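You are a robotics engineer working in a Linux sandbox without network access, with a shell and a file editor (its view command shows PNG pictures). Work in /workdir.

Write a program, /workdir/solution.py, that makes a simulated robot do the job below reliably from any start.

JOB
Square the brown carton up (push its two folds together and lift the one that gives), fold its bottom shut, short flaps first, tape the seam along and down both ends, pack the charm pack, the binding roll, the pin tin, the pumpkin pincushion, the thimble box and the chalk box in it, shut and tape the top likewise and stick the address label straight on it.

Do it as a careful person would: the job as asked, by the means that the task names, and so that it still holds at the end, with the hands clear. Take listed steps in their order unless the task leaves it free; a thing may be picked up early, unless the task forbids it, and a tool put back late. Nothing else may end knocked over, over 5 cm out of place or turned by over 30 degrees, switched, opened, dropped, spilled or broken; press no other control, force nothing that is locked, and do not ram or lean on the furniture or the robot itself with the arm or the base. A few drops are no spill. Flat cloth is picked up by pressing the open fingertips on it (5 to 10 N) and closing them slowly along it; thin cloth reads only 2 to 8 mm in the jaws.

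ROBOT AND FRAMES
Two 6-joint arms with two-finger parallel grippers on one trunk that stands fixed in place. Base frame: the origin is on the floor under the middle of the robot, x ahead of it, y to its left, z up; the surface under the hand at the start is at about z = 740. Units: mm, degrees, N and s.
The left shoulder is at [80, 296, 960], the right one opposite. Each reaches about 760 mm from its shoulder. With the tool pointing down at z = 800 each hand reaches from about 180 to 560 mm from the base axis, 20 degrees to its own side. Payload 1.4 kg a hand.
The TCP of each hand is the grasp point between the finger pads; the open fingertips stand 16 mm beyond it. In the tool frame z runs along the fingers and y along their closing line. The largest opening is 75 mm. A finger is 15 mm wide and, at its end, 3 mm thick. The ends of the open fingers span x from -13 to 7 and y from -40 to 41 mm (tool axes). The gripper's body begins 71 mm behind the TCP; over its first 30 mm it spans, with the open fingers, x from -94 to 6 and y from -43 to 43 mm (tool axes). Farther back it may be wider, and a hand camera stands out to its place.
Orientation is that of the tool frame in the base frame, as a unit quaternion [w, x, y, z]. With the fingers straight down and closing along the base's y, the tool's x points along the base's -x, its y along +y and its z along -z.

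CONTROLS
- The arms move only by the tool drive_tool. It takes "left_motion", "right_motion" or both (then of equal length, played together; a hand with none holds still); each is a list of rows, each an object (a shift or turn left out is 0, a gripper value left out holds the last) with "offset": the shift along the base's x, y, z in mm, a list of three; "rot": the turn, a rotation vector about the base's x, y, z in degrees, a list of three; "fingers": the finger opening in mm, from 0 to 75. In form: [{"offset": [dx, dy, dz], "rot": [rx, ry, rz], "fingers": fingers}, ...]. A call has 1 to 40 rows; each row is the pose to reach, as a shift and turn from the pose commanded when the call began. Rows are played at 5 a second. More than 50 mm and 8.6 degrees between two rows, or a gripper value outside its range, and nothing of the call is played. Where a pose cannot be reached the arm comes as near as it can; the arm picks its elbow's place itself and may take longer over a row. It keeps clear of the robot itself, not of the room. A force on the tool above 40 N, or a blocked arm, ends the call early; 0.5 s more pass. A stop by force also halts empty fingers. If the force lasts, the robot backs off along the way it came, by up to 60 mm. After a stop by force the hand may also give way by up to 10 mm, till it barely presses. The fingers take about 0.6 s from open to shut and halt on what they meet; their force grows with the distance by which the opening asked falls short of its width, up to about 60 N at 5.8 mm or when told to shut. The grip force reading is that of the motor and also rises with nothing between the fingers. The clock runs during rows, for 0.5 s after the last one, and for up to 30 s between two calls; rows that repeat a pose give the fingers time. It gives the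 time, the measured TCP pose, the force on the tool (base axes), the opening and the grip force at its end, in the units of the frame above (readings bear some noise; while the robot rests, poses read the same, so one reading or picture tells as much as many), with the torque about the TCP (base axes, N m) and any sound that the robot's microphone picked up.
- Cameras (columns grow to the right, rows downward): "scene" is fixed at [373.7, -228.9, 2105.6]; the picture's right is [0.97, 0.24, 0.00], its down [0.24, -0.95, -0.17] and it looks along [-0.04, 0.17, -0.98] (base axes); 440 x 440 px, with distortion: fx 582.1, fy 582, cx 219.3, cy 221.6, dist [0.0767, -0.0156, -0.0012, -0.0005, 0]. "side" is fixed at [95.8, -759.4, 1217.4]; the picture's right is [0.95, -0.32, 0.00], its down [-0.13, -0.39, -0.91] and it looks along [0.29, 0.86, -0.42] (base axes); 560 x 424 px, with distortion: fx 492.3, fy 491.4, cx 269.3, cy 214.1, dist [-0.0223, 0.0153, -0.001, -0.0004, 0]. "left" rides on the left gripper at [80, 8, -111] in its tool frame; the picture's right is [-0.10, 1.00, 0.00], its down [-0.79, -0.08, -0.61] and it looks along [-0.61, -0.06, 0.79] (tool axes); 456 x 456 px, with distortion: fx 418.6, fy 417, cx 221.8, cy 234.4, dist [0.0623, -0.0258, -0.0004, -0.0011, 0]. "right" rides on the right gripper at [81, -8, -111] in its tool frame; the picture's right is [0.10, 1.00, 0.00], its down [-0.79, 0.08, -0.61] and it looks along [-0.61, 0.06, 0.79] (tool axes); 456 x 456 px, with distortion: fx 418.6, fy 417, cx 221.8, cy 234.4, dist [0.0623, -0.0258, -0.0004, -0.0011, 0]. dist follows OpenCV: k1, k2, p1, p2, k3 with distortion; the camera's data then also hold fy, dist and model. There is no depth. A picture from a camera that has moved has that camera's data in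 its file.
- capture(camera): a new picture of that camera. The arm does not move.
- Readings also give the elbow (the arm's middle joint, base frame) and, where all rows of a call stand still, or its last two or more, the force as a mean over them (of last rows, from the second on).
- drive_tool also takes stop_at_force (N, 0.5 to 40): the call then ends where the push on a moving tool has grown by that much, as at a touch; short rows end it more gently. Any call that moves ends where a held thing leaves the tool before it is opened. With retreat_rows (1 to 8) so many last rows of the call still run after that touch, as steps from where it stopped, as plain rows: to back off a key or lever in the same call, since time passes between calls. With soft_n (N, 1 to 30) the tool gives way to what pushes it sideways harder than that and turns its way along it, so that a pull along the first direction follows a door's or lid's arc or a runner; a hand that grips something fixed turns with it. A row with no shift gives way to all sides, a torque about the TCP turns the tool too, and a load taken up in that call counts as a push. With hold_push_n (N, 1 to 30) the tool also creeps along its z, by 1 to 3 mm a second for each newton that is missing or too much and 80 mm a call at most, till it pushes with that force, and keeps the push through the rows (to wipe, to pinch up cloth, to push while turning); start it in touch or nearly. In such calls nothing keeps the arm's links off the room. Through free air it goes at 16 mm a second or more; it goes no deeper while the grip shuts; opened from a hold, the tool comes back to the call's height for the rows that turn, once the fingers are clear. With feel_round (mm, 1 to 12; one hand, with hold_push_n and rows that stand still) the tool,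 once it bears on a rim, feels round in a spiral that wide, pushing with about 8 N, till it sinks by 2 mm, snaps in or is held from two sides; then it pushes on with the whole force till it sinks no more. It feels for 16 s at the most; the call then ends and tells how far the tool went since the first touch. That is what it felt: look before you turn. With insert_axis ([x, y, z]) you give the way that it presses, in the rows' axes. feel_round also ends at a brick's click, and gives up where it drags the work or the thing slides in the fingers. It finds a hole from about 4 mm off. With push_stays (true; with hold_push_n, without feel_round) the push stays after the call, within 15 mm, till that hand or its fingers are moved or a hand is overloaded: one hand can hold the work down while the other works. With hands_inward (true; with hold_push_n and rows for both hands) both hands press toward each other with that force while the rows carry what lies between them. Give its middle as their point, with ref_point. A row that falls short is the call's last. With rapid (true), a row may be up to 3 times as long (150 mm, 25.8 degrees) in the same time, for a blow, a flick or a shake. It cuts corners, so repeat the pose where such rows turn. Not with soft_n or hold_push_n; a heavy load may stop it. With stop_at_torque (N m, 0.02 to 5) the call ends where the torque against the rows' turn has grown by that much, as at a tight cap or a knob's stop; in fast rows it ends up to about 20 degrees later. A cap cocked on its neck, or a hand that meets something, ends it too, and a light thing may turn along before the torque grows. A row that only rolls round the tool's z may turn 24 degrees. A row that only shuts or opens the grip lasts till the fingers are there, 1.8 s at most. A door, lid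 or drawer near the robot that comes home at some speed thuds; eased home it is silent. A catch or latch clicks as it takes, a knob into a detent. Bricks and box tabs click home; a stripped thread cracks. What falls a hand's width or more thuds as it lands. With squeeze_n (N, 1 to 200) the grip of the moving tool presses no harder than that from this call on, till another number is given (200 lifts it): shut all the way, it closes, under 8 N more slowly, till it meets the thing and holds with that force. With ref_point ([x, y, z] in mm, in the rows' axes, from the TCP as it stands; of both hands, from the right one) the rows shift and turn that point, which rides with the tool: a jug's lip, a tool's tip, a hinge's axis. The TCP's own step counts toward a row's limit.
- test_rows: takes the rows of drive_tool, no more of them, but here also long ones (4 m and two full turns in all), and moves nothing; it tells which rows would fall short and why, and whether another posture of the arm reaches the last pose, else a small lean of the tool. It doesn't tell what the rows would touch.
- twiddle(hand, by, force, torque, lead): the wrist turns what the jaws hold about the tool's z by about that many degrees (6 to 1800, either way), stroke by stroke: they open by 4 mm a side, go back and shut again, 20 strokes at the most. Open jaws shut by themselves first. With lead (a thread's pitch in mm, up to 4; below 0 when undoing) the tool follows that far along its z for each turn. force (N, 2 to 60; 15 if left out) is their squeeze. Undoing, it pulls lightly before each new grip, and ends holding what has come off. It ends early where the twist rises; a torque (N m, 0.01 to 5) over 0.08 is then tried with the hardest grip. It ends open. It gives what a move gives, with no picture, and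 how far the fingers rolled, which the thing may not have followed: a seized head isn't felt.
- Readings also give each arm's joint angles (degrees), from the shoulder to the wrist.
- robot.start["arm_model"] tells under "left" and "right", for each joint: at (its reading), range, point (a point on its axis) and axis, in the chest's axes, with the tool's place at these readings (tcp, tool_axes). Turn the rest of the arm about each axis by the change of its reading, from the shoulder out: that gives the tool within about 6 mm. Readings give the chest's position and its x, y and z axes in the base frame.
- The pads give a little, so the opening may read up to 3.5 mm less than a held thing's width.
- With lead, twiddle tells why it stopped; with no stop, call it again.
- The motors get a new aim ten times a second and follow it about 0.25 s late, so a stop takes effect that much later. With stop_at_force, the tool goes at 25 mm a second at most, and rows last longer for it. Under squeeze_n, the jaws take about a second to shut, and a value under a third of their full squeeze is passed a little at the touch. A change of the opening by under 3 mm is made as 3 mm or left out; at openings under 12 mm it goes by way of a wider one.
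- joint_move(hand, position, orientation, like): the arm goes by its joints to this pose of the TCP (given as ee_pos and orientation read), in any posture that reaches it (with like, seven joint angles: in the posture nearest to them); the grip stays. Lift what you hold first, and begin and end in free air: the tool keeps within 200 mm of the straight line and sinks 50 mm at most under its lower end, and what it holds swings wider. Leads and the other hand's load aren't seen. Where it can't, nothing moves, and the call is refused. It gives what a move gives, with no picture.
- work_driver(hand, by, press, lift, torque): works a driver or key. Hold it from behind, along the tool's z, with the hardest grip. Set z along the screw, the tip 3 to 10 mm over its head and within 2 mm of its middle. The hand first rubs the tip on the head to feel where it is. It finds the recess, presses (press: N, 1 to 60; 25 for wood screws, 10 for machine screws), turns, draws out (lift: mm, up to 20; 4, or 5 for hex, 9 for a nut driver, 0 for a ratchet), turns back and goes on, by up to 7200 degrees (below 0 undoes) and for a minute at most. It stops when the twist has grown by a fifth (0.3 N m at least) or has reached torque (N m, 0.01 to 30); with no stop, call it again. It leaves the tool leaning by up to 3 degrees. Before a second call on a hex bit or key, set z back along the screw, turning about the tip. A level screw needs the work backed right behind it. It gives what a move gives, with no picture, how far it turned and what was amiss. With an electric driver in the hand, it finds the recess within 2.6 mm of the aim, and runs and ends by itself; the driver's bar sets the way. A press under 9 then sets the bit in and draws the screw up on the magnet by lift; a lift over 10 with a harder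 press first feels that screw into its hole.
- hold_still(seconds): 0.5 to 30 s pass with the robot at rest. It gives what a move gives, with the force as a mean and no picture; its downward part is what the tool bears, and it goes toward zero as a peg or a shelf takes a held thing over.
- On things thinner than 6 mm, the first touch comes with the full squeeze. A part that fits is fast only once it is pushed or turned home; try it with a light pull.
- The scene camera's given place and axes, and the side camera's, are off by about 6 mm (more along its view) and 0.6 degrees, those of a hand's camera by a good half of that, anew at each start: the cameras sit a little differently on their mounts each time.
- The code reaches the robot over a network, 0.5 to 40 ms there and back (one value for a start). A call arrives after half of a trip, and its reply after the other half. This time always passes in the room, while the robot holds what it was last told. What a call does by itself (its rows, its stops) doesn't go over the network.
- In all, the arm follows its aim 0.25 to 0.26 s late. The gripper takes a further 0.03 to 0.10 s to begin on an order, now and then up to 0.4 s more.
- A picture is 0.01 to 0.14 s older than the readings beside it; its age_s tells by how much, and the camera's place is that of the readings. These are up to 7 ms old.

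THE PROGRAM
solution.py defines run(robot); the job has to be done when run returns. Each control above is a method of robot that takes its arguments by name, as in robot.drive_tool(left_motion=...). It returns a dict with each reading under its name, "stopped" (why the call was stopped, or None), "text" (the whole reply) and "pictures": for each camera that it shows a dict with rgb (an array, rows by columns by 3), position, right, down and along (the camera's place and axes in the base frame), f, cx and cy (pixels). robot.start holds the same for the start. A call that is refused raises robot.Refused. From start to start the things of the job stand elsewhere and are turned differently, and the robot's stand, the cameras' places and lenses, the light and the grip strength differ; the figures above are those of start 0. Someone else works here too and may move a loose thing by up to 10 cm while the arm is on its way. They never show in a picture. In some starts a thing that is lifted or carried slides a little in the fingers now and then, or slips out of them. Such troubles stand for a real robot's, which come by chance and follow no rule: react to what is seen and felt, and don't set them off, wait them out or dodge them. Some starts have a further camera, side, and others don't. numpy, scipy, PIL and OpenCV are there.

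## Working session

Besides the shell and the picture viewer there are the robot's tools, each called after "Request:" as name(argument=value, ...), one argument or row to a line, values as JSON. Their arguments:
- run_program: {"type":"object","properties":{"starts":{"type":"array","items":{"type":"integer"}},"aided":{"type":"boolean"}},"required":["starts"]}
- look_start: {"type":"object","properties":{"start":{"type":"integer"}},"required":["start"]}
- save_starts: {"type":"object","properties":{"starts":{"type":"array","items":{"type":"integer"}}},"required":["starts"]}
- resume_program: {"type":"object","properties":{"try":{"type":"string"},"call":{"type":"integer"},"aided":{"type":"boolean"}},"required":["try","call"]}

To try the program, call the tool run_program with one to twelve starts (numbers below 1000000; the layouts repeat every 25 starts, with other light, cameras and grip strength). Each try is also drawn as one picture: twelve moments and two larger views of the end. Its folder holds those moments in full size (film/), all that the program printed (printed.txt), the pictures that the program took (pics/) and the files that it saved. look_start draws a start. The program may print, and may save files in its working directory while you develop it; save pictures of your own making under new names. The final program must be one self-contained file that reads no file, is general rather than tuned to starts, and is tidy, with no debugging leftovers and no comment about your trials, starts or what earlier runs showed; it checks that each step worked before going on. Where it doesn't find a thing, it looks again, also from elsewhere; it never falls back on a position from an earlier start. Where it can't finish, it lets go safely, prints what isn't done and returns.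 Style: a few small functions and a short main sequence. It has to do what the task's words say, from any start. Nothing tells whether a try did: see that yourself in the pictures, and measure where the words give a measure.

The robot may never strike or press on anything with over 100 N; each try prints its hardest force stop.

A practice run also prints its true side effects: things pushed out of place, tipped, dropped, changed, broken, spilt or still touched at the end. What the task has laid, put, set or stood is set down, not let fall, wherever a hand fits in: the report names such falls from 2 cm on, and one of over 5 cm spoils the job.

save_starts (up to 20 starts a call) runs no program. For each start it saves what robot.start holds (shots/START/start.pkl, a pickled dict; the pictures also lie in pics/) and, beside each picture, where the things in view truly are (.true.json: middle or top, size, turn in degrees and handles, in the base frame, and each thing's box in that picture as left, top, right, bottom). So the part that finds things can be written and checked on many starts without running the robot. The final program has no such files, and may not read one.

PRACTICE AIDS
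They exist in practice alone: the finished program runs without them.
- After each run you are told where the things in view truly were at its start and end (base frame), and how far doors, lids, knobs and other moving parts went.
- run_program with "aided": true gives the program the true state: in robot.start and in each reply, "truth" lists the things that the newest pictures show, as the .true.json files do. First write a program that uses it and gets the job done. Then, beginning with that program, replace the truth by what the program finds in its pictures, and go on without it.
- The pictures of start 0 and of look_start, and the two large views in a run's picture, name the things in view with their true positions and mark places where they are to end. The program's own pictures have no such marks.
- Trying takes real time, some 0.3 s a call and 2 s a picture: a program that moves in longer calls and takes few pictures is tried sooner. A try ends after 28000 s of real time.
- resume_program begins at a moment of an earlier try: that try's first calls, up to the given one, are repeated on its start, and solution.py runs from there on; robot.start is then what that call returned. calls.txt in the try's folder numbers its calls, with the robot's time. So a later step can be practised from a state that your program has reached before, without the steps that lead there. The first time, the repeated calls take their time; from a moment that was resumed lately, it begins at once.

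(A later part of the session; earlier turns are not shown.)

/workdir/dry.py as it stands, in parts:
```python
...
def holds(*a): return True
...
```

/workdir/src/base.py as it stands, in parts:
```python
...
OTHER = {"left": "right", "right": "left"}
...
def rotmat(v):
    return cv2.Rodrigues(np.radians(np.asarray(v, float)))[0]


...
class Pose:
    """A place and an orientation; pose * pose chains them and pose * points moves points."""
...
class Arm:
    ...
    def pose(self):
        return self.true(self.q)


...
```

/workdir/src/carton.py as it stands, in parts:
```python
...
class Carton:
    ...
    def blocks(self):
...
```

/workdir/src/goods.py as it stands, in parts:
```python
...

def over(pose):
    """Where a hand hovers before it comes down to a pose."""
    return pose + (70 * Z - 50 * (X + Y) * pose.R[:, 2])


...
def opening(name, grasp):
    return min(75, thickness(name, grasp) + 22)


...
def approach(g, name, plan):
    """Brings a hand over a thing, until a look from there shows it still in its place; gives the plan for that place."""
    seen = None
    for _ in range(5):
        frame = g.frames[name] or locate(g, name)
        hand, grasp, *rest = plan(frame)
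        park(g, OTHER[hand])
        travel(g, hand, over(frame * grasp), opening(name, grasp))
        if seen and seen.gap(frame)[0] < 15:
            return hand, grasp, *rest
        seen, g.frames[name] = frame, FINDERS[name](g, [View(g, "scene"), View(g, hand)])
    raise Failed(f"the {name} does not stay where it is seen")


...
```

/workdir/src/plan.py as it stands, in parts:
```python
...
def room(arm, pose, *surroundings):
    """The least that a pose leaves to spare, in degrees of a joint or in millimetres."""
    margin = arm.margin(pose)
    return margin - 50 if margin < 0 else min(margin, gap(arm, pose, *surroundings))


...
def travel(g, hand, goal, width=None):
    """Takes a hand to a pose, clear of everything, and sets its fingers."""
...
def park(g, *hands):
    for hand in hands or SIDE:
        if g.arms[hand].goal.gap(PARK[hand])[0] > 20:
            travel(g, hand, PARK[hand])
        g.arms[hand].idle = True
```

```bash
cd /workdir && cat mock.py dry.py; cat src/dev.py
```

```text
# kinematic stand-in for the robot: follows the rows exactly, stops at the table
exec(open('/workdir/off.py').read())
class Mock:
    class Refused(Exception): pass
    def __init__(s,n):
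        s.start=pickle.load(open(f'/workdir/shots/{n%25}/start.pkl','rb')); s.t=0; s.calls=0; s.shots=0
        s.aim={h:Pose(s.start[h+'_ee_pos'],Rotation.from_quat(np.roll(s.start[h+'_orientation'],-1)).as_matrix()) for h in SIDE}; s.w={h:75. for h in SIDE}
        s.mount={h:s.aim[h].inv()*Pose(p['position'],np.column_stack([p[k] for k in('right','down','along')])) for h in SIDE for p in[s.start['pictures'][h]]}
    def reply(s):
        r=dict(t=s.t,stopped=None,text='t: \nheard: rip, snap' if getattr(s,'noisy',0) else 't:',pictures={}); s.calls+=1
        for h,a in s.aim.items():
            a=a+Z*max(0,TABLE-lowest(DEV.g.arms[h].true(joints(h,a)[0]),0)) if DEV.g else a
            r.update({h+'_ee_pos':a.p,h+'_orientation':np.roll(Rotation.from_matrix(a.R).as_quat(),1),h+'_wrist_force':[0,0,0],h+'_gripper_width':s.w[h]})
        return r
    def drive_tool(s,**k):
        n={len(k[h+'_motion']) for h in SIDE if h+'_motion' in k}; assert len(n)==1 and 1<=max(n)<=40,n; s.t+=.5+.2*max(n)
        for h in SIDE:
            a=s.aim[h]
            for row in k.get(h+'_motion',[]):
                b=Pose(a.p+row['offset'],rotmat(row['rot'])@a.R); d=b.gap(s.aim[h]); assert d[0]<50 and d[1]<8.6,d
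                s.aim[h]=b; s.w[h]=row.get('fingers',s.w[h]); assert 0<=s.w[h]<=75
        return s.reply()
    def joint_move(s,**k): return s.reply()
    def hold_still(s,seconds): s.t+=seconds; return s.reply()
    def capture(s,camera):
        r=dict(text='t:',stopped=None); p=dict(s.start['pictures'][camera]); s.shots+=1
        if camera in SIDE: c=s.aim[camera]*s.mount[camera]; p.update(position=c.p,right=c.R[:,0],down=c.R[:,1],along=c.R[:,2])
        r['pictures']={camera:p}; return r
def layout(s):
    os.makedirs('/tmp/m%d'%os.getpid(),exist_ok=True); os.chdir('/tmp/m%d'%os.getpid()); DEV.g=None; DEV.n=0; m=Mock(s); g=Rig(m); os.chdir('/workdir')
    d=pickle.load(open('v/layouts.pkl','rb'))[s]; e,l=d.pop('edge'); F={n:placed(v) for n,v in d.items()}
    g.table=np.uint8((GRID[...,0]>e)&(GRID[...,1]<l)&(GRID[...,0]<e+700))
    g.things={n:[Block(F[n]*Pose(z[2]/2*Z),z)] for n,(_,z,_) in GOODS.items()}
    g.things.update(carton=[Block(F['carton']*Pose(6*Z),(242,340,12))],gun=bulk('gun',F['gun']),label=[Block(F['label']*Pose((37.5,0,38)),(118,120,76)),Block(F['label']*Pose(75*Z),(90,56,2))],
      boards=[Block(Pose((e+420,l-490,TABLE),rotmat(30*Y))*Pose((31,0,150)),(64,426,310))],clutter=[Block(Pose((e+204,l-945,TABLE+20)),(290,170,40))])
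    g.play({h:[(PARK[h],0*Z)] for h in SIDE}); return g,F,m
def draw(g,tag='',arms=True,r=3.4):
    im=np.full((int(760/r),int(1150/r),3),40,'uint8'); P=lambda p:np.int32((vec(400,860)-np.asarray(p)[...,1::-1])/r)
    cv2.fillConvexPoly(im,cv2.convexHull(P(GRID[g.table>0])),(70,100,70))
    for n,bs in g.things.items():
        for b in bs: cv2.polylines(im,[cv2.convexHull(P(b.corners))],1,dict(boards=(200,200,200),clutter=(150,150,150),gun=(255,60,60),carton=(255,170,60),label=(255,255,255)).get(n,(255,255,0)))
    for h,a in g.arms.items():
        cv2.circle(im,P(shoulder(h)),5,(0,200,255),-1)
        if arms:
            for p,k in zip(*arm_balls(a,a.pose,a.width)): cv2.circle(im,P(p),int(k/r),(0,200,255) if h=='left' else (200,120,255))
    cv2.putText(im,str(tag),(2,14),0,.5,(255,255,255)); return im
def mock_of(r,n):
    g=rig_of(r,n); m=Mock(0); os.makedirs('/tmp/mo',exist_ok=True); DEV.f=open('/tmp/mo/l','w'); DEV.st=open('/tmp/mo/s','wb'); DEV.vf=open('/tmp/mo/v','wb'); DEV.g=None
    m.aim={h:a.aim for h,a in g.arms.items()}; m.w={h:float(np.clip(a.width,0,75)) for h,a in g.arms.items()}; g.robot=m; m.noisy=1; g.note(m.reply()); return g
# dry run of exp steps on synthetic layouts: python3 dry.py 'code' layouts...
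exec(open('/workdir/mock.py').read())
import traceback, multiprocessing
def log(*a):
    if a and not str(a[0]).startswith(('#','  #','roll','chose')): OUT.append((a[-1] if isinstance(a[-1],float) else 99,re.sub(r'\[ +','[',re.sub(r' +',' ',' '.join('%.0f'%x if isinstance(x,float) else str(x) for x in a))).replace('.','')))
def fit(views,tone,shape,start,spread,hidden=(),grain=1): shape(start); return np.array(start,float),1.
def state(*a,**k): pass
View.mask=lambda v,g:0
_check=check
def check(c,t):
    if not c and ('room' in t or 'no hand' in t): _check(c,t)
def _finder(name,g,views): return note(g,name,g.frames[name])
def holds(*a): return True
def notice_moves(*a): pass
FINDERS={n:functools.partial(_finder,n) for n in FINDERS}
if 'make_room' not in globals():
    def make_room(g,f): log('ROOM')
if os.path.exists('dry_extra.py'): exec(open('dry_extra.py').read())
def one(s):
    global OUT,PICS
    OUT=[]; PICS=[]; g,F,m=layout(s); g.frames=F; g.homes=dict(F); m.noisy=1; t0=time.time(); bad=''
    try: exec(sys.argv[1],globals(),dict(g=g,F=F,s=s))
    except Exception as e:
        tb=traceback.extract_tb(e.__traceback__)[2:]; bad='%s in %s'%(str(e)[:90],'>'.join(f.name+('' if isinstance(e,Failed) else ':%d'%f.lineno) for f in tb if f.name!='check')); PICS.append(draw(g,s))
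    return s,bad,OUT,(m.t,m.calls,m.shots,time.time()-t0),PICS
ims=[]; said=set(); T=[]; L=[int(a) for a in sys.argv[2:] if a!='v']; line=''
for s,bad,out,t,p in multiprocessing.Pool(2).imap(one,L or range(25)):
    ims+=p; T.append(t); low=min(out+[(99,'')])
    if 'v' in sys.argv: print(s,'; '.join(k for k,_ in itertools.groupby(o for _,o in out)),bad)
    elif bad: print(s,'FAILED','same' if bad in said else bad,out[-1][1] if out and bad not in said else ''); said.add(bad)
    elif low[0]<1: line+='%d: %s | '%(s,low[1])
print('low:',line); print('max s/calls/pics/cpu',np.max(T,0).astype(int))
if ims: montage(ims[:12],4,gamma=1)

import pickle, re, base64, io, time, zlib
np.set_printoptions(precision=1, suppress=True, linewidth=200)
TRIES = 3; RESUME = None; ARMS = False
class DEV:
    n = 0; g = None; T = {}; views = []; said = []; f = None
def log(*a):
    print(re.sub(r'\[ +', '[', re.sub(' +', ' ', ' '.join('%.1f' % x if isinstance(x, float) else str(x) for x in a))), file=DEV.f, flush=True)
class _Pk(pickle.Pickler):
    def persistent_id(s, o):
        if type(o).__name__ in ('Pose', 'Block', 'View', 'Carton', 'Good', 'Floor', 'Arm', 'Spot') and not isinstance(o, type): return (type(o).__name__, dict(o.__dict__))
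class _Up(pickle.Unpickler):
    def persistent_load(s, i):
        o = globals()[i[0]].__new__(globals()[i[0]]); o.__dict__.update(i[1]); return o
def dumps(o): b = io.BytesIO(); _Pk(b).dump(o); return b.getvalue()
def loads(b): return _Up(io.BytesIO(b)).load()
def keep(g):
    pickle.dump((DEV.n, zlib.compress(dumps(({h: dict(a.__dict__) for h, a in g.arms.items()}, {k: v for k, v in g.__dict__.items() if k not in ('robot', 'arms', 'left', 'right', 'reply', 'views')})))), DEV.st); DEV.st.flush()
class Taped:
    def __init__(s, robot): s.r = robot
    def __getattr__(s, k):
        f = getattr(s.r, k)
        if k in ('start', 'Refused'): return f
        def call(**kw):
            keep(DEV.g) if DEV.g else 0
            r = f(**kw); DEV.n += 1
            DEV.last = {t['name']: t for t in r.get('truth', [])} if k == 'capture' else {}; DEV.T.update(DEV.last); DEV.seen = {n: (t, i) for n, (t, i) in getattr(DEV, 'seen', {}).items() if i > DEV.n - 7}; DEV.seen.update({n: (t, DEV.n) for n, t in DEV.last.items()}); DEV.fresh = {n: t for n, (t, i) in DEV.seen.items()}
            odd = [l for l in r['text'].split('\n') if not l.startswith(('t:', 'left_', 'right_', 'chest', 'left joints', 'right joints', 'taken', 'truth', 'stops so'))]
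            if odd or r['stopped']: log('  #%d' % DEV.n, k, r['stopped'], odd)
            return r
        return call
_rig, _view = Rig.__init__, View.__init__
def _rig2(g, robot):
    DEV.f = open('log.txt', 'w'); DEV.st = open('states.bin', 'wb'); DEV.vf = open('views.bin', 'wb')
    _rig(g, Taped(robot)); DEV.g = g
    if RESUME:
        DEV.n = RESUME[0]
        arms, rest = loads(zlib.decompress(base64.b64decode(RESUME[1])))
        for h, d in arms.items(): g.arms[h].__dict__.update(d)
        g.__dict__.update(rest)
def _view2(v, g, name):
    _view(v, g, name); v.truth = DEV.last; v.n = DEV.n
    pickle.dump(dumps(v), DEV.vf); DEV.vf.flush()
Rig.__init__, View.__init__ = _rig2, _view2
def side(g):
    if 'side' in g.robot.start['pictures'] or RESUME:
        try: g.robot.capture(camera='side')
        except g.robot.Refused: pass
def state(g, tag='', pic=False, show=('brown carton',)):
    if pic: side(g)
    o = []
    for n, t in sorted(DEV.T.items()):
        if 'now' in t: o.append(''.join(w[0] for w in n.split()[2:]).upper()[:2] + '=%d' % t['now'])
        elif n in show: o.append('%s%s y%d t%d' % (n.split()[-1], np.array(t['centre'], int), t['yaw'], t['tilt']))
    a = ' | '.join('%s %s e%s F%s w%.0f' % (h[0], np.round(m.pose * m.point).astype(int), np.round(-m.lag).astype(int), np.round(m.force).astype(int), m.width) for h, m in g.arms.items() if m.goal.gap(PARK[h])[0] > 30)
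    log('#%d' % DEV.n, tag, a if ARMS else '', ' '.join(x for x in o if x not in DEV.said and not x.endswith(('=0', '=1')))); DEV.said = o
def _off(c):
    m = c.rim * (-51 * Z); W = [t['centre'] for n, t in DEV.fresh.items() if n == 'brown carton' or n.endswith('wall')]
    B = np.array([b.pose.p for b in c.blocks()[::3]]); e = [B[cdist([w], B).argmin()] - w for w in W]
    t = DEV.fresh.get('brown carton'); y = heading(c.rim.R[:, 1])
    return '%s yaw %.0f err %s %s' % (np.round(m), y - 90, np.mean(e, 0) if e else '', '%.1f' % wrap(y - t['yaw'], 180) if t else '')
DEV.off = _off; DEV.fresh = {}

def steps(g, first=0, last=99, tries=True):
    for n, s in list(enumerate([s for v in JOB.values() for s in v] + [(tidy_up,)]))[first:last + 1]:
        if not tries: s[0](g, *s[1:])
        elif not attempt(g, *s): break
```

```bash
cd /workdir && python3 - <<'E'
from ed import *
s=open('dry.py').read()
s=s.replace("def holds(*a): return True","def holds(*a): return True\nArm.lag=property(lambda s:np.zeros(3))")
open('dry.py','w').write(s)
E
cat ed.py; python3 - <<'E'
import os; os.chdir('/workdir')
s=open('src/goods.py').read()
s=s.replace('''def over(pose):
    """Where a hand hovers before it comes down to a pose."""
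    return pose + (70 * Z - 50 * (X + Y) * pose.R[:, 2])
''','''def over(pose, righting=0):
    """Where a hand hovers before it comes down to a pose; a leaning hand that is righted has that pose better in sight."""
    hover = pose + (70 * Z - (50 + 2 * righting) * (X + Y) * pose.R[:, 2])
    return hover * Pose(R=rotmat(righting * max(0, -pose.R[2, 0]) * Y))
''')
s=s.replace('''        park(g, OTHER[hand])
        travel(g, hand, over(frame * grasp), opening(name, grasp))
        if seen''','''        width, hovers = opening(name, grasp), [over(frame * grasp, righting) for righting in (20, 10, 0)]
        park(g, OTHER[hand])
        travel(g, hand, max(hovers, key=lambda pose: min(3, room(g.arms[hand], pose, width, g.blocks()))), width)
        if seen''')
open('src/goods.py','w').write(s)
E
./mk && timeout 570 python3 -u dry.py 'steps(g,1,tries=False)' > dry_all.txt 2>&1; cut -c1-400 dry_all.txt
```

```text
def sub(f,a,b):
    f=f if '.' in f else f'src/{f}.py'; s=open(f).read(); assert s.count(a)==1,(f,a,s.count(a)); open(f,'w').write(s.replace(a,b))
def cut(f,a,b,new):
    f=f if '.' in f else f'src/{f}.py'; s=open(f).read(); i=s.index(a); j=s.index(b,i) if b else len(s); open(f,'w').write(s[:i]+new+s[j:])
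def add(f,new): open(f'src/{f}.py','a').write(new)
```

```bash
cd /workdir; pgrep -af dry.py; cat dry_all.txt | cut -c1-300; grep -n "righting" src/goods.py | head; pkill -f dry.py; (nohup python3 -u dry.py 'steps(g,1,tries=False)' > dry_all.txt 2>&1 &) ; sleep 1; ./mk
```

```text
5:def over(pose, righting=0):
7:    hover = pose + (70 * Z - (50 + 2 * righting) * (X + Y) * pose.R[:, 2])
8:    return hover * Pose(R=rotmat(righting * max(0, -pose.R[2, 0]) * Y))
53:        width, hovers = opening(name, grasp), [over(frame * grasp, righting) for righting in (20, 10, 0)]
```

Request:
run_program(
  starts=[137,138,139,140,141,142,143,144,145,146,147,148],
  aided=true,
)

```text
start 137: the program ran to its end; ended at 1913 s after 879 calls; force stops 0; side effects: none; picture: runs/096_start137/film.png
truly, at the start (base frame, mm): brown carton middle [398.0, -175.0, 742.0], turned -90.0 degrees; charm pack middle [399.0, 91.0, 752.0], turned 10.0 degrees; brown carton inside top [353.0, -175.0, 813.0], turned -90.0 degrees; binding roll middle [494.0, 10.0, 759.0], turned -89.0 degrees; pin tin middle [244.0, 88.0, 750.0], turned 7.0 degrees; pumpkin pincushion middle [575.0, -48.0, 756.0], turned -1.0 degrees; thimble box middle [325.0, 159.0, 756.0], turned -60.0 degrees; chalk box middle [497.0, 112.0, 750.0], turned -170.0 degrees; address label middle [581.0, 55.0, 815.0], turned -90.0 degrees; brown carton front bottom flap middle [312.0, -175.0, 742.0], turned to 0.0 degrees (shut 90.0, open 0.0); brown carton left bottom flap middle [316.0, -145.0, 748.0], turned to 0.0 degrees (shut 90.0, open 0.0); brown carton left wall middle [398.0, -145.0, 748.0], turned to 2.0 degrees (shut 90.0, open 0.0); brown carton back bottom flap middle [312.0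, -315.0, 751.0], turned to 0.0 degrees (shut 90.0, open 0.0); brown carton back wall middle [398.0, -315.0, 751.0], turned to 178.0 degrees (shut 90.0, open 0.0); brown carton right bottom flap middle [315.0, -345.0, 744.0], turned to -0.0 degrees (shut 90.0, open 0.0); brown carton right wall middle [398.0, -345.0, 744.0], turned to 2.0 degrees (shut 90.0, open 0.0)
truly, at the end (base frame, mm): brown carton middle [503.0, -158.0, 792.0], turned -54.0 degrees; address label middle [391.0, -186.0, 845.0], turned -146.0 degrees; red tape gun middle [433.0, -514.0, 769.0], turned 10.0 degrees; brown carton back wall middle [386.0, -242.0, 792.0], turned to 90.2 degrees (shut 90.0, open 0.0); brown carton back top flap middle [415.0, -221.0, 843.0], turned to 90.3 degrees (shut 90.0, open 0.0); swift arm middle [418.0, -693.0, 748.0], turned 0.0 degrees; brown carton right top flap middle [483.0, -254.0, 839.0], turned to 89.9 degrees (shut 90.0, open 0.0); brown carton right wall middle [504.0, -283.0, 792.0], turned to 89.8 degrees (shut 90.0, open 0.0); brown carton back bottom flap middle [415.0, -221.0, 742.0], turned to 90.0 degrees (shut 90.0, open 0.0); brown carton left top flap middle [406.0, -146.0, 839.0], turned to 89.9 degrees (shut 90.0, open 0.0); swift arm middle [418.0, -755.0, 748.0], turned 0.0 degrees; brown carton front top flap middle [474.0, -179.0, 843.0], turned to 90.2 degrees (shut 90.0, open 0.0); brown carton left wall middle [385.0, -117.0, 792.0], turned to 89.8 degrees (shut 90.0, open 0.0)
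truly, parts that move: brown carton front bottom flap turns from 90 (shut) to 0 (open) degrees: 0 at the start, -1.5 to 90.4 on the way, 90 at the end; brown carton left bottom flap turns from 90 (shut) to 0 (open) degrees: 0 at the start, 0 to 134.7 on the way, 89.9 at the end; brown carton left wall turns from 90 (shut) to 0 (open) degrees: 2 at the start, 2 to 101.7 on the way, 89.8 at the end; brown carton back bottom flap turns from 90 (shut) to 0 (open) degrees: 0 at the start, -0.7 to 90.3 on the way, 90 at the end; brown carton back wall turns from 90 (shut) to 0 (open) degrees: 178 at the start, 45 to 178 on the way, 90.2 at the end; brown carton right bottom flap turns from 90 (shut) to 0 (open) degrees: -0 at the start, -0.2 to 128.4 on the way, 89.7 at the end; brown carton right wall turns from 90 (shut) to 0 (open) degrees: 2 at the start, 2 to 135 on the way, 89.8 at the end; brown carton right top flap turns from 90 (shut) to 0 (open) degrees: -0 at the start, -0.4 to 125.9 on the way, 89.9 at the end
Trouble: an arm was stopped
The job is done.

start 138: the program ran to its end; ended at 1852 s after 884 calls; force stops 0; side effects: none; picture: runs/096_start138/film.png
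truly, at the start (base frame, mm): brown carton middle [373.0, -27.0, 742.0], turned -72.0 degrees; charm pack middle [331.0, 185.0, 752.0], turned -80.0 degrees; brown carton inside top [331.0, -41.0, 813.0], turned -72.0 degrees; binding roll middle [342.0, 300.0, 759.0], turned -116.0 degrees; pin tin middle [418.0, 162.0, 750.0], turned 145.0 degrees; pumpkin pincushion middle [673.0, 317.0, 756.0], turned -80.0 degrees; thimble box middle [528.0, 108.0, 756.0], turned -7.0 degrees; chalk box middle [534.0, 273.0, 750.0], turned -150.0 degrees; address label middle [631.0, 205.0, 815.0], turned -90.0 degrees; brown carton front bottom flap middle [291.0, -54.0, 742.0], turned to 0.0 degrees (shut 90.0, open 0.0); brown carton left bottom flap middle [286.0, -24.0, 748.0], turned to 0.0 degrees (shut 90.0, open 0.0); brown carton left wall middle [364.0, 2.0, 748.0], turned to 2.0 degrees (shut 90.0, open 0.0); brown carton back bottom flap middle [334.0, -187.0, 751.0], turned to 0.0 degrees (shut 90.0, open 0.0); brown carton back wall middle [416.0, -160.0, 751.0], turned to 178.0 degrees (shut 90.0, open 0.0); brown carton left top flap middle [442.0, 27.0, 748.0], turned to 0.0 degrees (shut 90.0, open 0.0); brown carton front top flap middle [455.0, -1.0, 742.0], turned to 0.0 degrees (shut 90.0, open 0.0)
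truly, at the end (base frame, mm): brown carton middle [495.0, -120.0, 792.0], turned -50.0 degrees; address label middle [395.0, -167.0, 845.0], turned -138.0 degrees; swift arm middle [468.0, -544.0, 748.0], turned 0.0 degrees; red tape gun middle [470.0, -377.0, 769.0], turned 20.0 degrees; swift arm middle [468.0, -605.0, 748.0], turned 0.0 degrees; brown carton back wall middle [385.0, -212.0, 792.0], turned to 90.3 degrees (shut 90.0, open 0.0); brown carton back top flap middle [412.0, -189.0, 843.0], turned to 90.3 degrees (shut 90.0, open 0.0); upper swift foot middle [468.0, -670.0, 750.0], turned 0.0 degrees; brown carton right top flap middle [482.0, -217.0, 839.0], turned to 89.9 degrees (shut 90.0, open 0.0); brown carton left top flap middle [398.0, -115.0, 839.0], turned to 89.9 degrees (shut 90.0, open 0.0); brown carton front top flap middle [468.0, -143.0, 843.0], turned to 90.2 degrees (shut 90.0, open 0.0)
truly, parts that move: brown carton front bottom flap turns from 90 (shut) to 0 (open) degrees: 0 at the start, -1.3 to 90.3 on the way, 90 at the end; brown carton left bottom flap turns from 90 (shut) to 0 (open) degrees: 0 at the start, -0.8 to 137.2 on the way, 89.8 at the end; brown carton left wall turns from 90 (shut) to 0 (open) degrees: 2 at the start, 2 to 102.4 on the way, 89.7 at the end; brown carton back bottom flap turns from 90 (shut) to 0 (open) degrees: 0 at the start, -0.7 to 90.3 on the way, 90 at the end; brown carton back wall turns from 90 (shut) to 0 (open) degrees: 178 at the start, 45 to 178 on the way, 90.3 at the end; brown carton left top flap turns from 90 (shut) to 0 (open) degrees: 0 at the start, -0.5 to 124.2 on the way, 89.9 at the end; brown carton front top flap turns from 90 (shut) to 0 (open) degrees: 0 at the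 start, -0.8 to 90.3 on the way, 90.2 at the end; brown carton back top flap turns from 90 (shut) to 0 (open) degrees: 0 at the start, -0.5 to 90.4 on the way, 90.3 at the end
The job is done.

start 139: the program ran to its end; ended at 816 s after 405 calls; force stops 0; side effects: none; picture: runs/096_start139/film.png
truly, at the start (base frame, mm): brown carton middle [330.0, -141.0, 742.0], turned -72.0 degrees; charm pack middle [303.0, 19.0, 752.0], turned -86.0 degrees; brown carton inside top [288.0, -154.0, 813.0], turned -72.0 degrees; binding roll middle [305.0, 120.0, 759.0], turned 17.0 degrees; pin tin middle [422.0, 15.0, 750.0], turned 6.0 degrees; pumpkin pincushion middle [430.0, 195.0, 756.0], turned 174.0 degrees; thimble box middle [551.0, 173.0, 756.0], turned -132.0 degrees; chalk box middle [397.0, 101.0, 750.0], turned -145.0 degrees; address label middle [502.0, 63.0, 815.0], turned -84.0 degrees; brown carton left wall middle [321.0, -112.0, 748.0], turned to 2.0 degrees (shut 90.0, open 0.0); brown carton left bottom flap middle [242.0, -137.0, 748.0], turned to 0.0 degrees (shut 90.0, open 0.0); brown carton front bottom flap middle [248.0, -167.0, 742.0], turned to 0.0 degrees (shut 90.0, open 0.0); brown carton left top flap middle [399.0, -87.0, 748.0], turned to 0.0 degrees (shut 90.0, open 0.0); brown carton front top flap middle [412.0, -114.0, 742.0], turned to 0.0 degrees (shut 90.0, open 0.0); brown carton back wall middle [372.0, -274.0, 751.0], turned to 178.0 degrees (shut 90.0, open 0.0); brown carton back bottom flap middle [290.0, -300.0, 751.0], turned to 0.0 degrees (shut 90.0, open 0.0)
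truly, at the end (base frame, mm): brown carton middle [313.0, -292.0, 742.0], turned -67.0 degrees; charm pack middle [653.0, 185.0, 752.0], turned -33.0 degrees; brown carton inside top [272.0, -309.0, 814.0], turned -67.0 degrees; binding roll middle [583.0, -55.0, 759.0], turned -103.0 degrees; pin tin middle [275.0, -464.0, 750.0], turned -143.0 degrees; pumpkin pincushion middle [430.0, 195.0, 756.0], turned 174.0 degrees; thimble box middle [551.0, 173.0, 756.0], turned -132.0 degrees; chalk box middle [507.0, 209.0, 750.0], turned 151.0 degrees; address label middle [502.0, 63.0, 815.0], turned -84.0 degrees; brown carton back bottom flap middle [239.0, -337.0, 884.0], turned to 1.4 degrees (shut 90.0, open 0.0); brown carton right bottom flap middle [280.0, -424.0, 813.0], turned to -1.3 degrees (shut 90.0, open 0.0); brown carton back wall middle [318.0, -303.0, 885.0], turned to 95.2 degrees (shut 90.0, open 0.0); brown carton right wall middle [355.0, -391.0, 813.0], turned to 84.8 degrees (shut 90.0, open 0.0); brown carton back top flap middle [398.0, -270.0, 884.0], turned to 0.7 degrees (shut 90.0, open 0.0); brown carton left bottom flap middle [213.0, -251.0, 812.0], turned to 32.2 degrees (shut 90.0, open 0.0); brown carton right top flap middle [431.0, -359.0, 813.0], turned to 0.4 degrees (shut 90.0, open 0.0)
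truly, parts that move: brown carton left wall turns from 90 (shut) to 0 (open) degrees: 2 at the start, 2 to 104.6 on the way, 82.5 at the end; brown carton left bottom flap turns from 90 (shut) to 0 (open) degrees: 0 at the start, -0.2 to 59.8 on the way, 32.2 at the end; brown carton front bottom flap turns from 90 (shut) to 0 (open) degrees: 0 at the start, -8.3 to 0.2 on the way, -0.2 at the end; brown carton left top flap turns from 90 (shut) to 0 (open) degrees: 0 at the start, -1.4 to 2.7 on the way, -1.2 at the end; brown carton front top flap turns from 90 (shut) to 0 (open) degrees: 0 at the start, 0 to 2.6 on the way, 2.6 at the end; brown carton back wall turns from 90 (shut) to 0 (open) degrees: 178 at the start, 45 to 178 on the way, 95.2 at the end; brown carton back bottom flap turns from 90 (shut) to 0 (open) degrees: 0 at the start, -0.4 to 1.4 on the way, 1.4 at the end; brown carton right bottom flap turns from 90 (shut) to 0 (open) degrees: -0 at the start, -1.4 to -0 on the way, -1.3 at the end
Trouble: something is in a hand's way
Trouble: the flap is not in the fingers
Trouble: the flap is not in the fingers
Not done: fold the bottom shut; tape the bottom; turn the carton over; pack the charm pack; pack the binding roll; pack the pin tin; pack the pumpkin pincushion; pack the thimble box; pack the chalk box; fold the top shut; tape the top; stick the label on

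start 140: the program ran to its end; ended at 1791 s after 815 calls; force stops 0; side effects: none; picture: runs/096_start140/film.png
truly, at the start (base frame, mm): brown carton middle [438.0, -274.0, 742.0], turned -90.0 degrees; charm pack middle [508.0, 63.0, 752.0], turned -141.0 degrees; brown carton inside top [394.0, -274.0, 813.0], turned -90.0 degrees; binding roll middle [283.0, 97.0, 759.0], turned 121.0 degrees; pin tin middle [386.0, 101.0, 750.0], turned 156.0 degrees; pumpkin pincushion middle [488.0, -57.0, 756.0], turned 151.0 degrees; thimble box middle [653.0, 87.0, 756.0], turned -171.0 degrees; chalk box middle [599.0, -201.0, 750.0], turned 46.0 degrees; address label middle [623.0, -19.0, 815.0], turned -87.0 degrees; brown carton left bottom flap middle [356.0, -243.0, 748.0], turned to 0.0 degrees (shut 90.0, open 0.0); brown carton front bottom flap middle [352.0, -273.0, 742.0], turned to 0.0 degrees (shut 90.0, open 0.0); brown carton back bottom flap middle [351.0, -413.0, 751.0], turned to 0.0 degrees (shut 90.0, open 0.0); brown carton left wall middle [439.0, -244.0, 748.0], turned to 2.0 degrees (shut 90.0, open 0.0); brown carton right bottom flap middle [355.0, -444.0, 744.0], turned to -0.0 degrees (shut 90.0, open 0.0); brown carton back wall middle [437.0, -414.0, 751.0], turned to 178.0 degrees (shut 90.0, open 0.0); brown carton right wall middle [437.0, -444.0, 744.0], turned to 2.0 degrees (shut 90.0, open 0.0)
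truly, at the end (base frame, mm): brown carton middle [497.0, -170.0, 792.0], turned -61.0 degrees; address label middle [383.0, -186.0, 845.0], turned -153.0 degrees; brown carton back wall middle [372.0, -240.0, 792.0], turned to 90.2 degrees (shut 90.0, open 0.0); brown carton back top flap middle [403.0, -223.0, 843.0], turned to 90.3 degrees (shut 90.0, open 0.0); red tape gun middle [469.0, -595.0, 769.0], turned 12.0 degrees; brown carton right top flap middle [467.0, -263.0, 839.0], turned to 89.9 degrees (shut 90.0, open 0.0); brown carton right wall middle [485.0, -294.0, 792.0], turned to 89.8 degrees (shut 90.0, open 0.0); brown carton back bottom flap middle [403.0, -223.0, 742.0], turned to 90.0 degrees (shut 90.0, open 0.0); brown carton front top flap middle [466.0, -187.0, 843.0], turned to 90.2 degrees (shut 90.0, open 0.0); brown carton left top flap middle [402.0, -147.0, 839.0], turned to 89.9 degrees (shut 90.0, open 0.0); swift arm middle [468.0, -743.0, 748.0], turned 0.0 degrees; brown carton left wall middle [385.0, -116.0, 792.0], turned to 89.8 degrees (shut 90.0, open 0.0)
truly, parts that move: brown carton left bottom flap turns from 90 (shut) to 0 (open) degrees: 0 at the start, -0.7 to 131.6 on the way, 89.8 at the end; brown carton front bottom flap turns from 90 (shut) to 0 (open) degrees: 0 at the start, -1.5 to 90.4 on the way, 90 at the end; brown carton back bottom flap turns from 90 (shut) to 0 (open) degrees: 0 at the start, -0.1 to 90.3 on the way, 90 at the end; brown carton left wall turns from 90 (shut) to 0 (open) degrees: 2 at the start, 2 to 103.9 on the way, 89.8 at the end; brown carton right bottom flap turns from 90 (shut) to 0 (open) degrees: -0 at the start, -0 to 127.4 on the way, 89.7 at the end; brown carton back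 wall turns from 90 (shut) to 0 (open) degrees: 178 at the start, 45 to 178 on the way, 90.2 at the end; brown carton right wall turns from 90 (shut) to 0 (open) degrees: 2 at the start, 2 to 135 on the way, 89.8 at the end; brown carton left top flap turns from 90 (shut) to 0 (open) degrees: 0 at the start, -0.9 to 125.5 on the way, 89.9 at the end
The job is done.

start 141: the program ran to its end; ended at 1936 s after 927 calls; force stops 0; side effects: none; picture: runs/096_start141/film.png
truly, at the start (base frame, mm): brown carton middle [459.0, -154.0, 742.0], turned -90.0 degrees; charm pack middle [385.0, 7.0, 752.0], turned 138.0 degrees; brown carton inside top [414.0, -154.0, 813.0], turned -90.0 degrees; binding roll middle [390.0, 116.0, 759.0], turned 2.0 degrees; pin tin middle [573.0, 122.0, 750.0], turned -143.0 degrees; pumpkin pincushion middle [492.0, 37.0, 756.0], turned -163.0 degrees; thimble box middle [660.0, -177.0, 756.0], turned 9.0 degrees; chalk box middle [614.0, -9.0, 750.0], turned 38.0 degrees; address label middle [736.0, -13.0, 815.0], turned -92.0 degrees; brown carton back bottom flap middle [372.0, -294.0, 751.0], turned to 0.0 degrees (shut 90.0, open 0.0); brown carton right bottom flap middle [376.0, -324.0, 744.0], turned to -0.0 degrees (shut 90.0, open 0.0); brown carton back wall middle [459.0, -294.0, 751.0], turned to 178.0 degrees (shut 90.0, open 0.0); brown carton front bottom flap middle [373.0, -154.0, 742.0], turned to 0.0 degrees (shut 90.0, open 0.0); brown carton right wall middle [459.0, -324.0, 744.0], turned to 2.0 degrees (shut 90.0, open 0.0); brown carton left bottom flap middle [377.0, -124.0, 748.0], turned to 0.0 degrees (shut 90.0, open 0.0); brown carton left wall middle [459.0, -124.0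, 748.0], turned to 2.0 degrees (shut 90.0, open 0.0)
truly, at the end (base frame, mm): brown carton middle [502.0, -148.0, 792.0], turned -52.0 degrees; address label middle [398.0, -184.0, 845.0], turned -141.0 degrees; brown carton back wall middle [389.0, -237.0, 792.0], turned to 90.2 degrees (shut 90.0, open 0.0); brown carton back top flap middle [417.0, -215.0, 843.0], turned to 90.3 degrees (shut 90.0, open 0.0); brown carton right top flap middle [486.0, -244.0, 839.0], turned to 89.9 degrees (shut 90.0, open 0.0); brown carton right wall middle [508.0, -272.0, 792.0], turned to 89.8 degrees (shut 90.0, open 0.0); red tape gun middle [523.0, -597.0, 769.0], turned 10.0 degrees; brown carton back bottom flap middle [417.0, -215.0, 742.0], turned to 90.0 degrees (shut 90.0, open 0.0); brown carton left top flap middle [404.0, -140.0, 839.0], turned to 89.9 degrees (shut 90.0, open 0.0); brown carton front top flap middle [474.0, -170.0, 843.0], turned to 90.2 degrees (shut 90.0, open 0.0); brown carton left wall middle [382.0, -112.0, 792.0], turned to 89.8 degrees (shut 90.0, open 0.0)
truly, parts that move: brown carton back bottom flap turns from 90 (shut) to 0 (open) degrees: 0 at the start, -1.8 to 90.3 on the way, 90 at the end; brown carton right bottom flap turns from 90 (shut) to 0 (open) degrees: -0 at the start, -0.1 to 138.5 on the way, 89.7 at the end; brown carton back wall turns from 90 (shut) to 0 (open) degrees: 178 at the start, 45 to 178 on the way, 90.2 at the end; brown carton front bottom flap turns from 90 (shut) to 0 (open) degrees: 0 at the start, -2 to 90.4 on the way, 90 at the end; brown carton right wall turns from 90 (shut) to 0 (open) degrees: 2 at the start, 2 to 135 on the way, 89.8 at the end; brown carton left bottom flap turns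 from 90 (shut) to 0 (open) degrees: 0 at the start, -0.5 to 138.3 on the way, 89.7 at the end; brown carton left wall turns from 90 (shut) to 0 (open) degrees: 2 at the start, 2 to 103.7 on the way, 89.8 at the end; brown carton right top flap turns from 90 (shut) to 0 (open) degrees: -0 at the start, -0.1 to 124.9 on the way, 89.9 at the end
The job is done.

start 142: the program ran to its end; ended at 1835 s after 871 calls; force stops 0; side effects: none; picture: runs/096_start142/film.png
truly, at the start (base frame, mm): brown carton middle [386.0, -224.0, 742.0], turned -63.0 degrees; charm pack middle [282.0, 85.0, 752.0], turned 153.0 degrees; brown carton inside top [346.0, -244.0, 813.0], turned -63.0 degrees; binding roll middle [403.0, 29.0, 759.0], turned -127.0 degrees; pin tin middle [341.0, -64.0, 750.0], turned 173.0 degrees; pumpkin pincushion middle [585.0, -154.0, 756.0], turned 53.0 degrees; thimble box middle [479.0, 102.0, 756.0], turned 88.0 degrees; chalk box middle [486.0, 4.0, 750.0], turned -109.0 degrees; address label middle [583.0, 55.0, 815.0], turned -97.0 degrees; brown carton left bottom flap middle [299.0, -235.0, 748.0], turned to 0.0 degrees (shut 90.0, open 0.0); brown carton front bottom flap middle [309.0, -263.0, 742.0], turned to 0.0 degrees (shut 90.0, open 0.0); brown carton left wall middle [373.0, -197.0, 748.0], turned to 2.0 degrees (shut 90.0, open 0.0); brown carton back bottom flap middle [372.0, -388.0, 751.0], turned to 0.0 degrees (shut 90.0, open 0.0); brown carton left top flap middle [446.0, -160.0, 748.0], turned to 0.0 degrees (shut 90.0, open 0.0); brown carton back wall middle [449.0, -349.0, 751.0], turned to 178.0 degrees (shut 90.0, open 0.0); brown carton front top flap middle [463.0, -186.0,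 742.0], turned to 0.0 degrees (shut 90.0, open 0.0)
truly, at the end (base frame, mm): brown carton middle [497.0, -143.0, 792.0], turned -52.0 degrees; address label middle [389.0, -179.0, 845.0], turned -143.0 degrees; red tape gun middle [430.0, -598.0, 769.0], turned 2.0 degrees; brown carton back wall middle [385.0, -233.0, 792.0], turned to 90.1 degrees (shut 90.0, open 0.0); brown carton back top flap middle [413.0, -210.0, 843.0], turned to 90.2 degrees (shut 90.0, open 0.0); brown carton right top flap middle [482.0, -240.0, 839.0], turned to 89.9 degrees (shut 90.0, open 0.0); brown carton right wall middle [504.0, -268.0, 792.0], turned to 89.9 degrees (shut 90.0, open 0.0); swift arm middle [418.0, -743.0, 748.0], turned 0.0 degrees; brown carton left top flap middle [400.0, -136.0, 839.0], turned to 89.9 degrees (shut 90.0, open 0.0); brown carton front top flap middle [469.0, -165.0, 843.0], turned to 90.2 degrees (shut 90.0, open 0.0); brown carton left wall middle [378.0, -108.0, 792.0], turned to 89.9 degrees (shut 90.0, open 0.0); swift arm middle [418.0, -805.0, 748.0], turned 0.0 degrees
truly, parts that move: brown carton left bottom flap turns from 90 (shut) to 0 (open) degrees: 0 at the start, -0.3 to 131.8 on the way, 89.9 at the end; brown carton front bottom flap turns from 90 (shut) to 0 (open) degrees: 0 at the start, -1.6 to 90.4 on the way, 90 at the end; brown carton left wall turns from 90 (shut) to 0 (open) degrees: 2 at the start, 2 to 101.9 on the way, 89.9 at the end; brown carton back bottom flap turns from 90 (shut) to 0 (open) degrees: 0 at the start, 0 to 90.3 on the way, 90 at the end; brown carton left top flap turns from 90 (shut) to 0 (open) degrees: 0 at the start, -0.3 to 124 on the way, 89.9 at the end; brown carton back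 wall turns from 90 (shut) to 0 (open) degrees: 178 at the start, 45 to 178 on the way, 90.1 at the end; brown carton front top flap turns from 90 (shut) to 0 (open) degrees: 0 at the start, -1.2 to 90.3 on the way, 90.2 at the end; brown carton right bottom flap turns from 90 (shut) to 0 (open) degrees: -0 at the start, -0.2 to 130.2 on the way, 89.7 at the end
The job is done.

start 143: the program ran to its end; ended at 1976 s after 983 calls; force stops 0; side effects: none; picture: runs/096_start143/film.png
truly, at the start (base frame, mm): brown carton middle [317.0, -196.0, 742.0], turned -86.0 degrees; charm pack middle [260.0, -40.0, 752.0], turned -27.0 degrees; brown carton inside top [272.0, -199.0, 813.0], turned -86.0 degrees; binding roll middle [306.0, 85.0, 759.0], turned 108.0 degrees; pin tin middle [343.0, -21.0, 750.0], turned -87.0 degrees; pumpkin pincushion middle [374.0, 173.0, 756.0], turned 48.0 degrees; thimble box middle [416.0, -17.0, 756.0], turned -31.0 degrees; chalk box middle [537.0, -34.0, 750.0], turned 61.0 degrees; address label middle [592.0, 107.0, 815.0], turned -105.0 degrees; brown carton left wall middle [315.0, -166.0, 748.0], turned to 2.0 degrees (shut 90.0, open 0.0); brown carton left top flap middle [397.0, -161.0, 748.0], turned to 0.0 degrees (shut 90.0, open 0.0); brown carton front top flap middle [403.0, -191.0, 742.0], turned to 0.0 degrees (shut 90.0, open 0.0); brown carton back wall middle [326.0, -336.0, 751.0], turned to 178.0 degrees (shut 90.0, open 0.0); brown carton left bottom flap middle [233.0, -172.0, 748.0], turned to 0.0 degrees (shut 90.0, open 0.0); brown carton front bottom flap middle [231.0, -202.0, 742.0], turned to 0.0 degrees (shut 90.0, open 0.0); brown carton back top flap middle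 [412.0, -330.0, 751.0], turned to 0.0 degrees (shut 90.0, open 0.0)
truly, at the end (base frame, mm): brown carton middle [487.0, -144.0, 792.0], turned -56.0 degrees; pin tin middle [397.0, -207.0, 792.0], turned -16.0 degrees; chalk box middle [476.0, -227.0, 789.0], turned 124.0 degrees; address label middle [592.0, 107.0, 815.0], turned -105.0 degrees; brown carton left top flap middle [391.0, -130.0, 841.0], turned to 87.2 degrees (shut 90.0, open 0.0); brown carton back top flap middle [392.0, -209.0, 865.0], turned to 52.7 degrees (shut 90.0, open 0.0); brown carton left wall middle [371.0, -100.0, 792.0], turned to 89.6 degrees (shut 90.0, open 0.0); brown carton front top flap middle [464.0, -160.0, 865.0], turned to 52.6 degrees (shut 90.0, open 0.0); brown carton back wall middle [369.0, -225.0, 792.0], turned to 90.4 degrees (shut 90.0, open 0.0); brown carton right top flap middle [465.0, -240.0, 841.0], turned to 87.2 degrees (shut 90.0, open 0.0); red tape gun middle [419.0, -365.0, 767.0], turned 25.0 degrees; brown carton right wall middle [485.0, -269.0, 792.0], turned to 89.6 degrees (shut 90.0, open 0.0); brown carton front bottom flap middle [458.0, -164.0, 742.0], turned to 90.0 degrees (shut 90.0, open 0.0); brown carton right bottom flap middle [465.0, -240.0, 745.0], turned to 89.7 degrees (shut 90.0, open 0.0); label feeder middle [628.0, 97.0, 777.0], turned -105.0 degrees
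truly, parts that move: brown carton left wall turns from 90 (shut) to 0 (open) degrees: 2 at the start, 2 to 102.8 on the way, 89.6 at the end; brown carton left top flap turns from 90 (shut) to 0 (open) degrees: 0 at the start, -0.4 to 123.6 on the way, 87.2 at the end; brown carton front top flap turns from 90 (shut) to 0 (open) degrees: 0 at the start, -0.5 to 90.3 on the way, 52.6 at the end; brown carton back wall turns from 90 (shut) to 0 (open) degrees: 178 at the start, 45 to 178 on the way, 90.4 at the end; brown carton left bottom flap turns from 90 (shut) to 0 (open) degrees: 0 at the start, -0.1 to 136.7 on the way, 89.7 at the end; brown carton front bottom flap turns from 90 (shut) to 0 (open) degrees: 0 at the start, -1.4 to 90.4 on the way, 90 at the end; brown carton back top flap turns from 90 (shut) to 0 (open) degrees: 0 at the start, -0.7 to 90.3 on the way, 52.7 at the end; brown carton right bottom flap turns from 90 (shut) to 0 (open) degrees: -0 at the start, -0 to 137.2 on the way, 89.7 at the end
Trouble: an arm was stopped
Trouble: the gun is not to be seen
Trouble: the gun is not to be seen
Trouble: the gun is not to be seen
Trouble: the gun is not to be seen
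Trouble: the gun is not to be seen
Not done: tape the top; stick the label on; put the tape gun back

start 144: the program ran to its end; ended at 1956 s after 903 calls; force stops 0; side effects: none; picture: runs/096_start144/film.png
truly, at the start (base frame, mm): brown carton middle [357.0, -50.0, 742.0], turned -94.0 degrees; charm pack middle [248.0, 114.0, 752.0], turned 161.0 degrees; brown carton inside top [312.0, -47.0, 813.0], turned -94.0 degrees; binding roll middle [259.0, 202.0, 759.0], turned 93.0 degrees; pin tin middle [339.0, 117.0, 750.0], turned -2.0 degrees; pumpkin pincushion middle [305.0, 291.0, 756.0], turned 30.0 degrees; thimble box middle [420.0, 145.0, 756.0], turned -44.0 degrees; chalk box middle [404.0, 274.0, 750.0], turned -149.0 degrees; address label middle [560.0, 246.0, 815.0], turned -97.0 degrees; brown carton left bottom flap middle [276.0, -15.0, 748.0], turned to 0.0 degrees (shut 90.0, open 0.0); brown carton front bottom flap middle [271.0, -44.0, 742.0], turned to 0.0 degrees (shut 90.0, open 0.0); brown carton left wall middle [359.0, -20.0, 748.0], turned to 2.0 degrees (shut 90.0, open 0.0); brown carton back bottom flap middle [262.0, -184.0, 751.0], turned to 0.0 degrees (shut 90.0, open 0.0); brown carton back wall middle [348.0, -189.0, 751.0], turned to 178.0 degrees (shut 90.0, open 0.0); brown carton left top flap middle [441.0, -25.0, 748.0], turned to 0.0 degrees (shut 90.0, open 0.0); brown carton right bottom flap middle [264.0, -214.0, 744.0], turned to -0.0 degrees (shut 90.0, open 0.0)
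truly, at the end (base frame, mm): brown carton middle [487.0, -99.0, 792.0], turned -50.0 degrees; address label middle [377.0, -140.0, 845.0], turned -141.0 degrees; swift arm middle [368.0, -543.0, 748.0], turned 0.0 degrees; swift arm middle [368.0, -605.0, 748.0], turned 0.0 degrees; red tape gun middle [386.0, -362.0, 769.0], turned 7.0 degrees; upper swift foot middle [368.0, -670.0, 750.0], turned 0.0 degrees; brown carton back wall middle [377.0, -192.0, 792.0], turned to 90.2 degrees (shut 90.0, open 0.0); brown carton back top flap middle [404.0, -169.0, 843.0], turned to 90.2 degrees (shut 90.0, open 0.0); brown carton right top flap middle [474.0, -196.0, 839.0], turned to 89.9 degrees (shut 90.0, open 0.0); brown carton right wall middle [497.0, -224.0, 792.0], turned to 89.8 degrees (shut 90.0, open 0.0); brown carton left top flap middle [389.0, -95.0, 839.0], turned to 89.9 degrees (shut 90.0, open 0.0); brown carton front top flap middle [459.0, -122.0, 843.0], turned to 90.1 degrees (shut 90.0, open 0.0)
truly, parts that move: brown carton left bottom flap turns from 90 (shut) to 0 (open) degrees: 0 at the start, -0.5 to 129.1 on the way, 89.7 at the end; brown carton front bottom flap turns from 90 (shut) to 0 (open) degrees: 0 at the start, -0.7 to 90.4 on the way, 90 at the end; brown carton left wall turns from 90 (shut) to 0 (open) degrees: 2 at the start, 2 to 102.1 on the way, 89.8 at the end; brown carton back bottom flap turns from 90 (shut) to 0 (open) degrees: 0 at the start, -2.2 to 90.2 on the way, 90 at the end; brown carton back wall turns from 90 (shut) to 0 (open) degrees: 178 at the start, 45 to 178 on the way, 90.2 at the end; brown carton left top flap turns from 90 (shut) to 0 (open) degrees: 0 at the start, -0.9 to 128.3 on the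 way, 89.9 at the end; brown carton right bottom flap turns from 90 (shut) to 0 (open) degrees: -0 at the start, -0 to 127.9 on the way, 89.7 at the end; brown carton right wall turns from 90 (shut) to 0 (open) degrees: 2 at the start, 2 to 135 on the way, 89.8 at the end
The job is done.

start 145: the program ran to its end; ended at 1831 s after 873 calls; force stops 0; side effects: none; picture: runs/096_start145/film.png
truly, at the start (base frame, mm): brown carton middle [398.0, -75.0, 742.0], turned -90.0 degrees; charm pack middle [275.0, 146.0, 752.0], turned 34.0 degrees; brown carton inside top [353.0, -75.0, 813.0], turned -90.0 degrees; binding roll middle [262.0, 243.0, 759.0], turned 66.0 degrees; pin tin middle [462.0, 104.0, 750.0], turned -123.0 degrees; pumpkin pincushion middle [428.0, 255.0, 756.0], turned 57.0 degrees; thimble box middle [598.0, 255.0, 756.0], turned -144.0 degrees; chalk box middle [512.0, 217.0, 750.0], turned 5.0 degrees; address label middle [581.0, 155.0, 815.0], turned -90.0 degrees; brown carton front bottom flap middle [312.0, -75.0, 742.0], turned to 0.0 degrees (shut 90.0, open 0.0); brown carton left bottom flap middle [316.0, -45.0, 748.0], turned to 0.0 degrees (shut 90.0, open 0.0); brown carton left wall middle [398.0, -45.0, 748.0], turned to 2.0 degrees (shut 90.0, open 0.0); brown carton back bottom flap middle [312.0, -215.0, 751.0], turned to 0.0 degrees (shut 90.0, open 0.0); brown carton back wall middle [398.0, -215.0, 751.0], turned to 178.0 degrees (shut 90.0, open 0.0); brown carton right bottom flap middle [316.0, -245.0, 744.0], turned to -0.0 degrees (shut 90.0, open 0.0); brown carton right wall middle [398.0, -245.0, 744.0], turned to 2.0 degrees (shut 90.0, open 0.0)
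truly, at the end (base frame, mm): brown carton middle [523.0, -155.0, 792.0], turned -56.0 degrees; address label middle [414.0, -183.0, 845.0], turned -144.0 degrees; swift arm middle [419.0, -593.0, 748.0], turned 0.0 degrees; red tape gun middle [445.0, -422.0, 769.0], turned 10.0 degrees; swift arm middle [418.0, -655.0, 748.0], turned 0.0 degrees; brown carton back wall middle [404.0, -235.0, 792.0], turned to 90.3 degrees (shut 90.0, open 0.0); brown carton back top flap middle [434.0, -215.0, 843.0], turned to 90.2 degrees (shut 90.0, open 0.0); brown carton right top flap middle [501.0, -250.0, 839.0], turned to 89.9 degrees (shut 90.0, open 0.0); upper swift foot middle [418.0, -720.0, 750.0], turned 0.0 degrees; brown carton right wall middle [521.0, -280.0, 792.0], turned to 89.7 degrees (shut 90.0, open 0.0); brown carton back bottom flap middle [434.0, -215.0, 742.0], turned to 90.0 degrees (shut 90.0, open 0.0); brown carton left top flap middle [427.0, -140.0, 839.0], turned to 89.9 degrees (shut 90.0, open 0.0); brown carton front top flap middle [494.0, -175.0, 843.0], turned to 90.2 degrees (shut 90.0, open 0.0); brown carton left wall middle [407.0, -111.0, 792.0], turned to 89.7 degrees (shut 90.0, open 0.0)
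truly, parts that move: brown carton front bottom flap turns from 90 (shut) to 0 (open) degrees: 0 at the start, -1.3 to 90.4 on the way, 90 at the end; brown carton left bottom flap turns from 90 (shut) to 0 (open) degrees: 0 at the start, -0.5 to 135.4 on the way, 89.8 at the end; brown carton left wall turns from 90 (shut) to 0 (open) degrees: 2 at the start, 2 to 103 on the way, 89.7 at the end; brown carton back bottom flap turns from 90 (shut) to 0 (open) degrees: 0 at the start, -0.1 to 90.3 on the way, 90 at the end; brown carton back wall turns from 90 (shut) to 0 (open) degrees: 178 at the start, 45 to 178 on the way, 90.3 at the end; brown carton right bottom flap turns from 90 (shut) to 0 (open) degrees: -0 at the start, -0 to 129 on the way, 89.7 at the end; brown carton right wall turns from 90 (shut) to 0 (open) degrees: 2 at the start, 2 to 135 on the way, 89.7 at the end; brown carton right top flap turns from 90 (shut) to 0 (open) degrees: -0 at the start, -0.1 to 129.9 on the way, 89.9 at the end
Trouble: an arm was stopped
The job is done.

start 146: the program ran to its end; ended at 1953 s after 920 calls; force stops 1, the hardest at 40 N; side effects: none; picture: runs/096_start146/film.png
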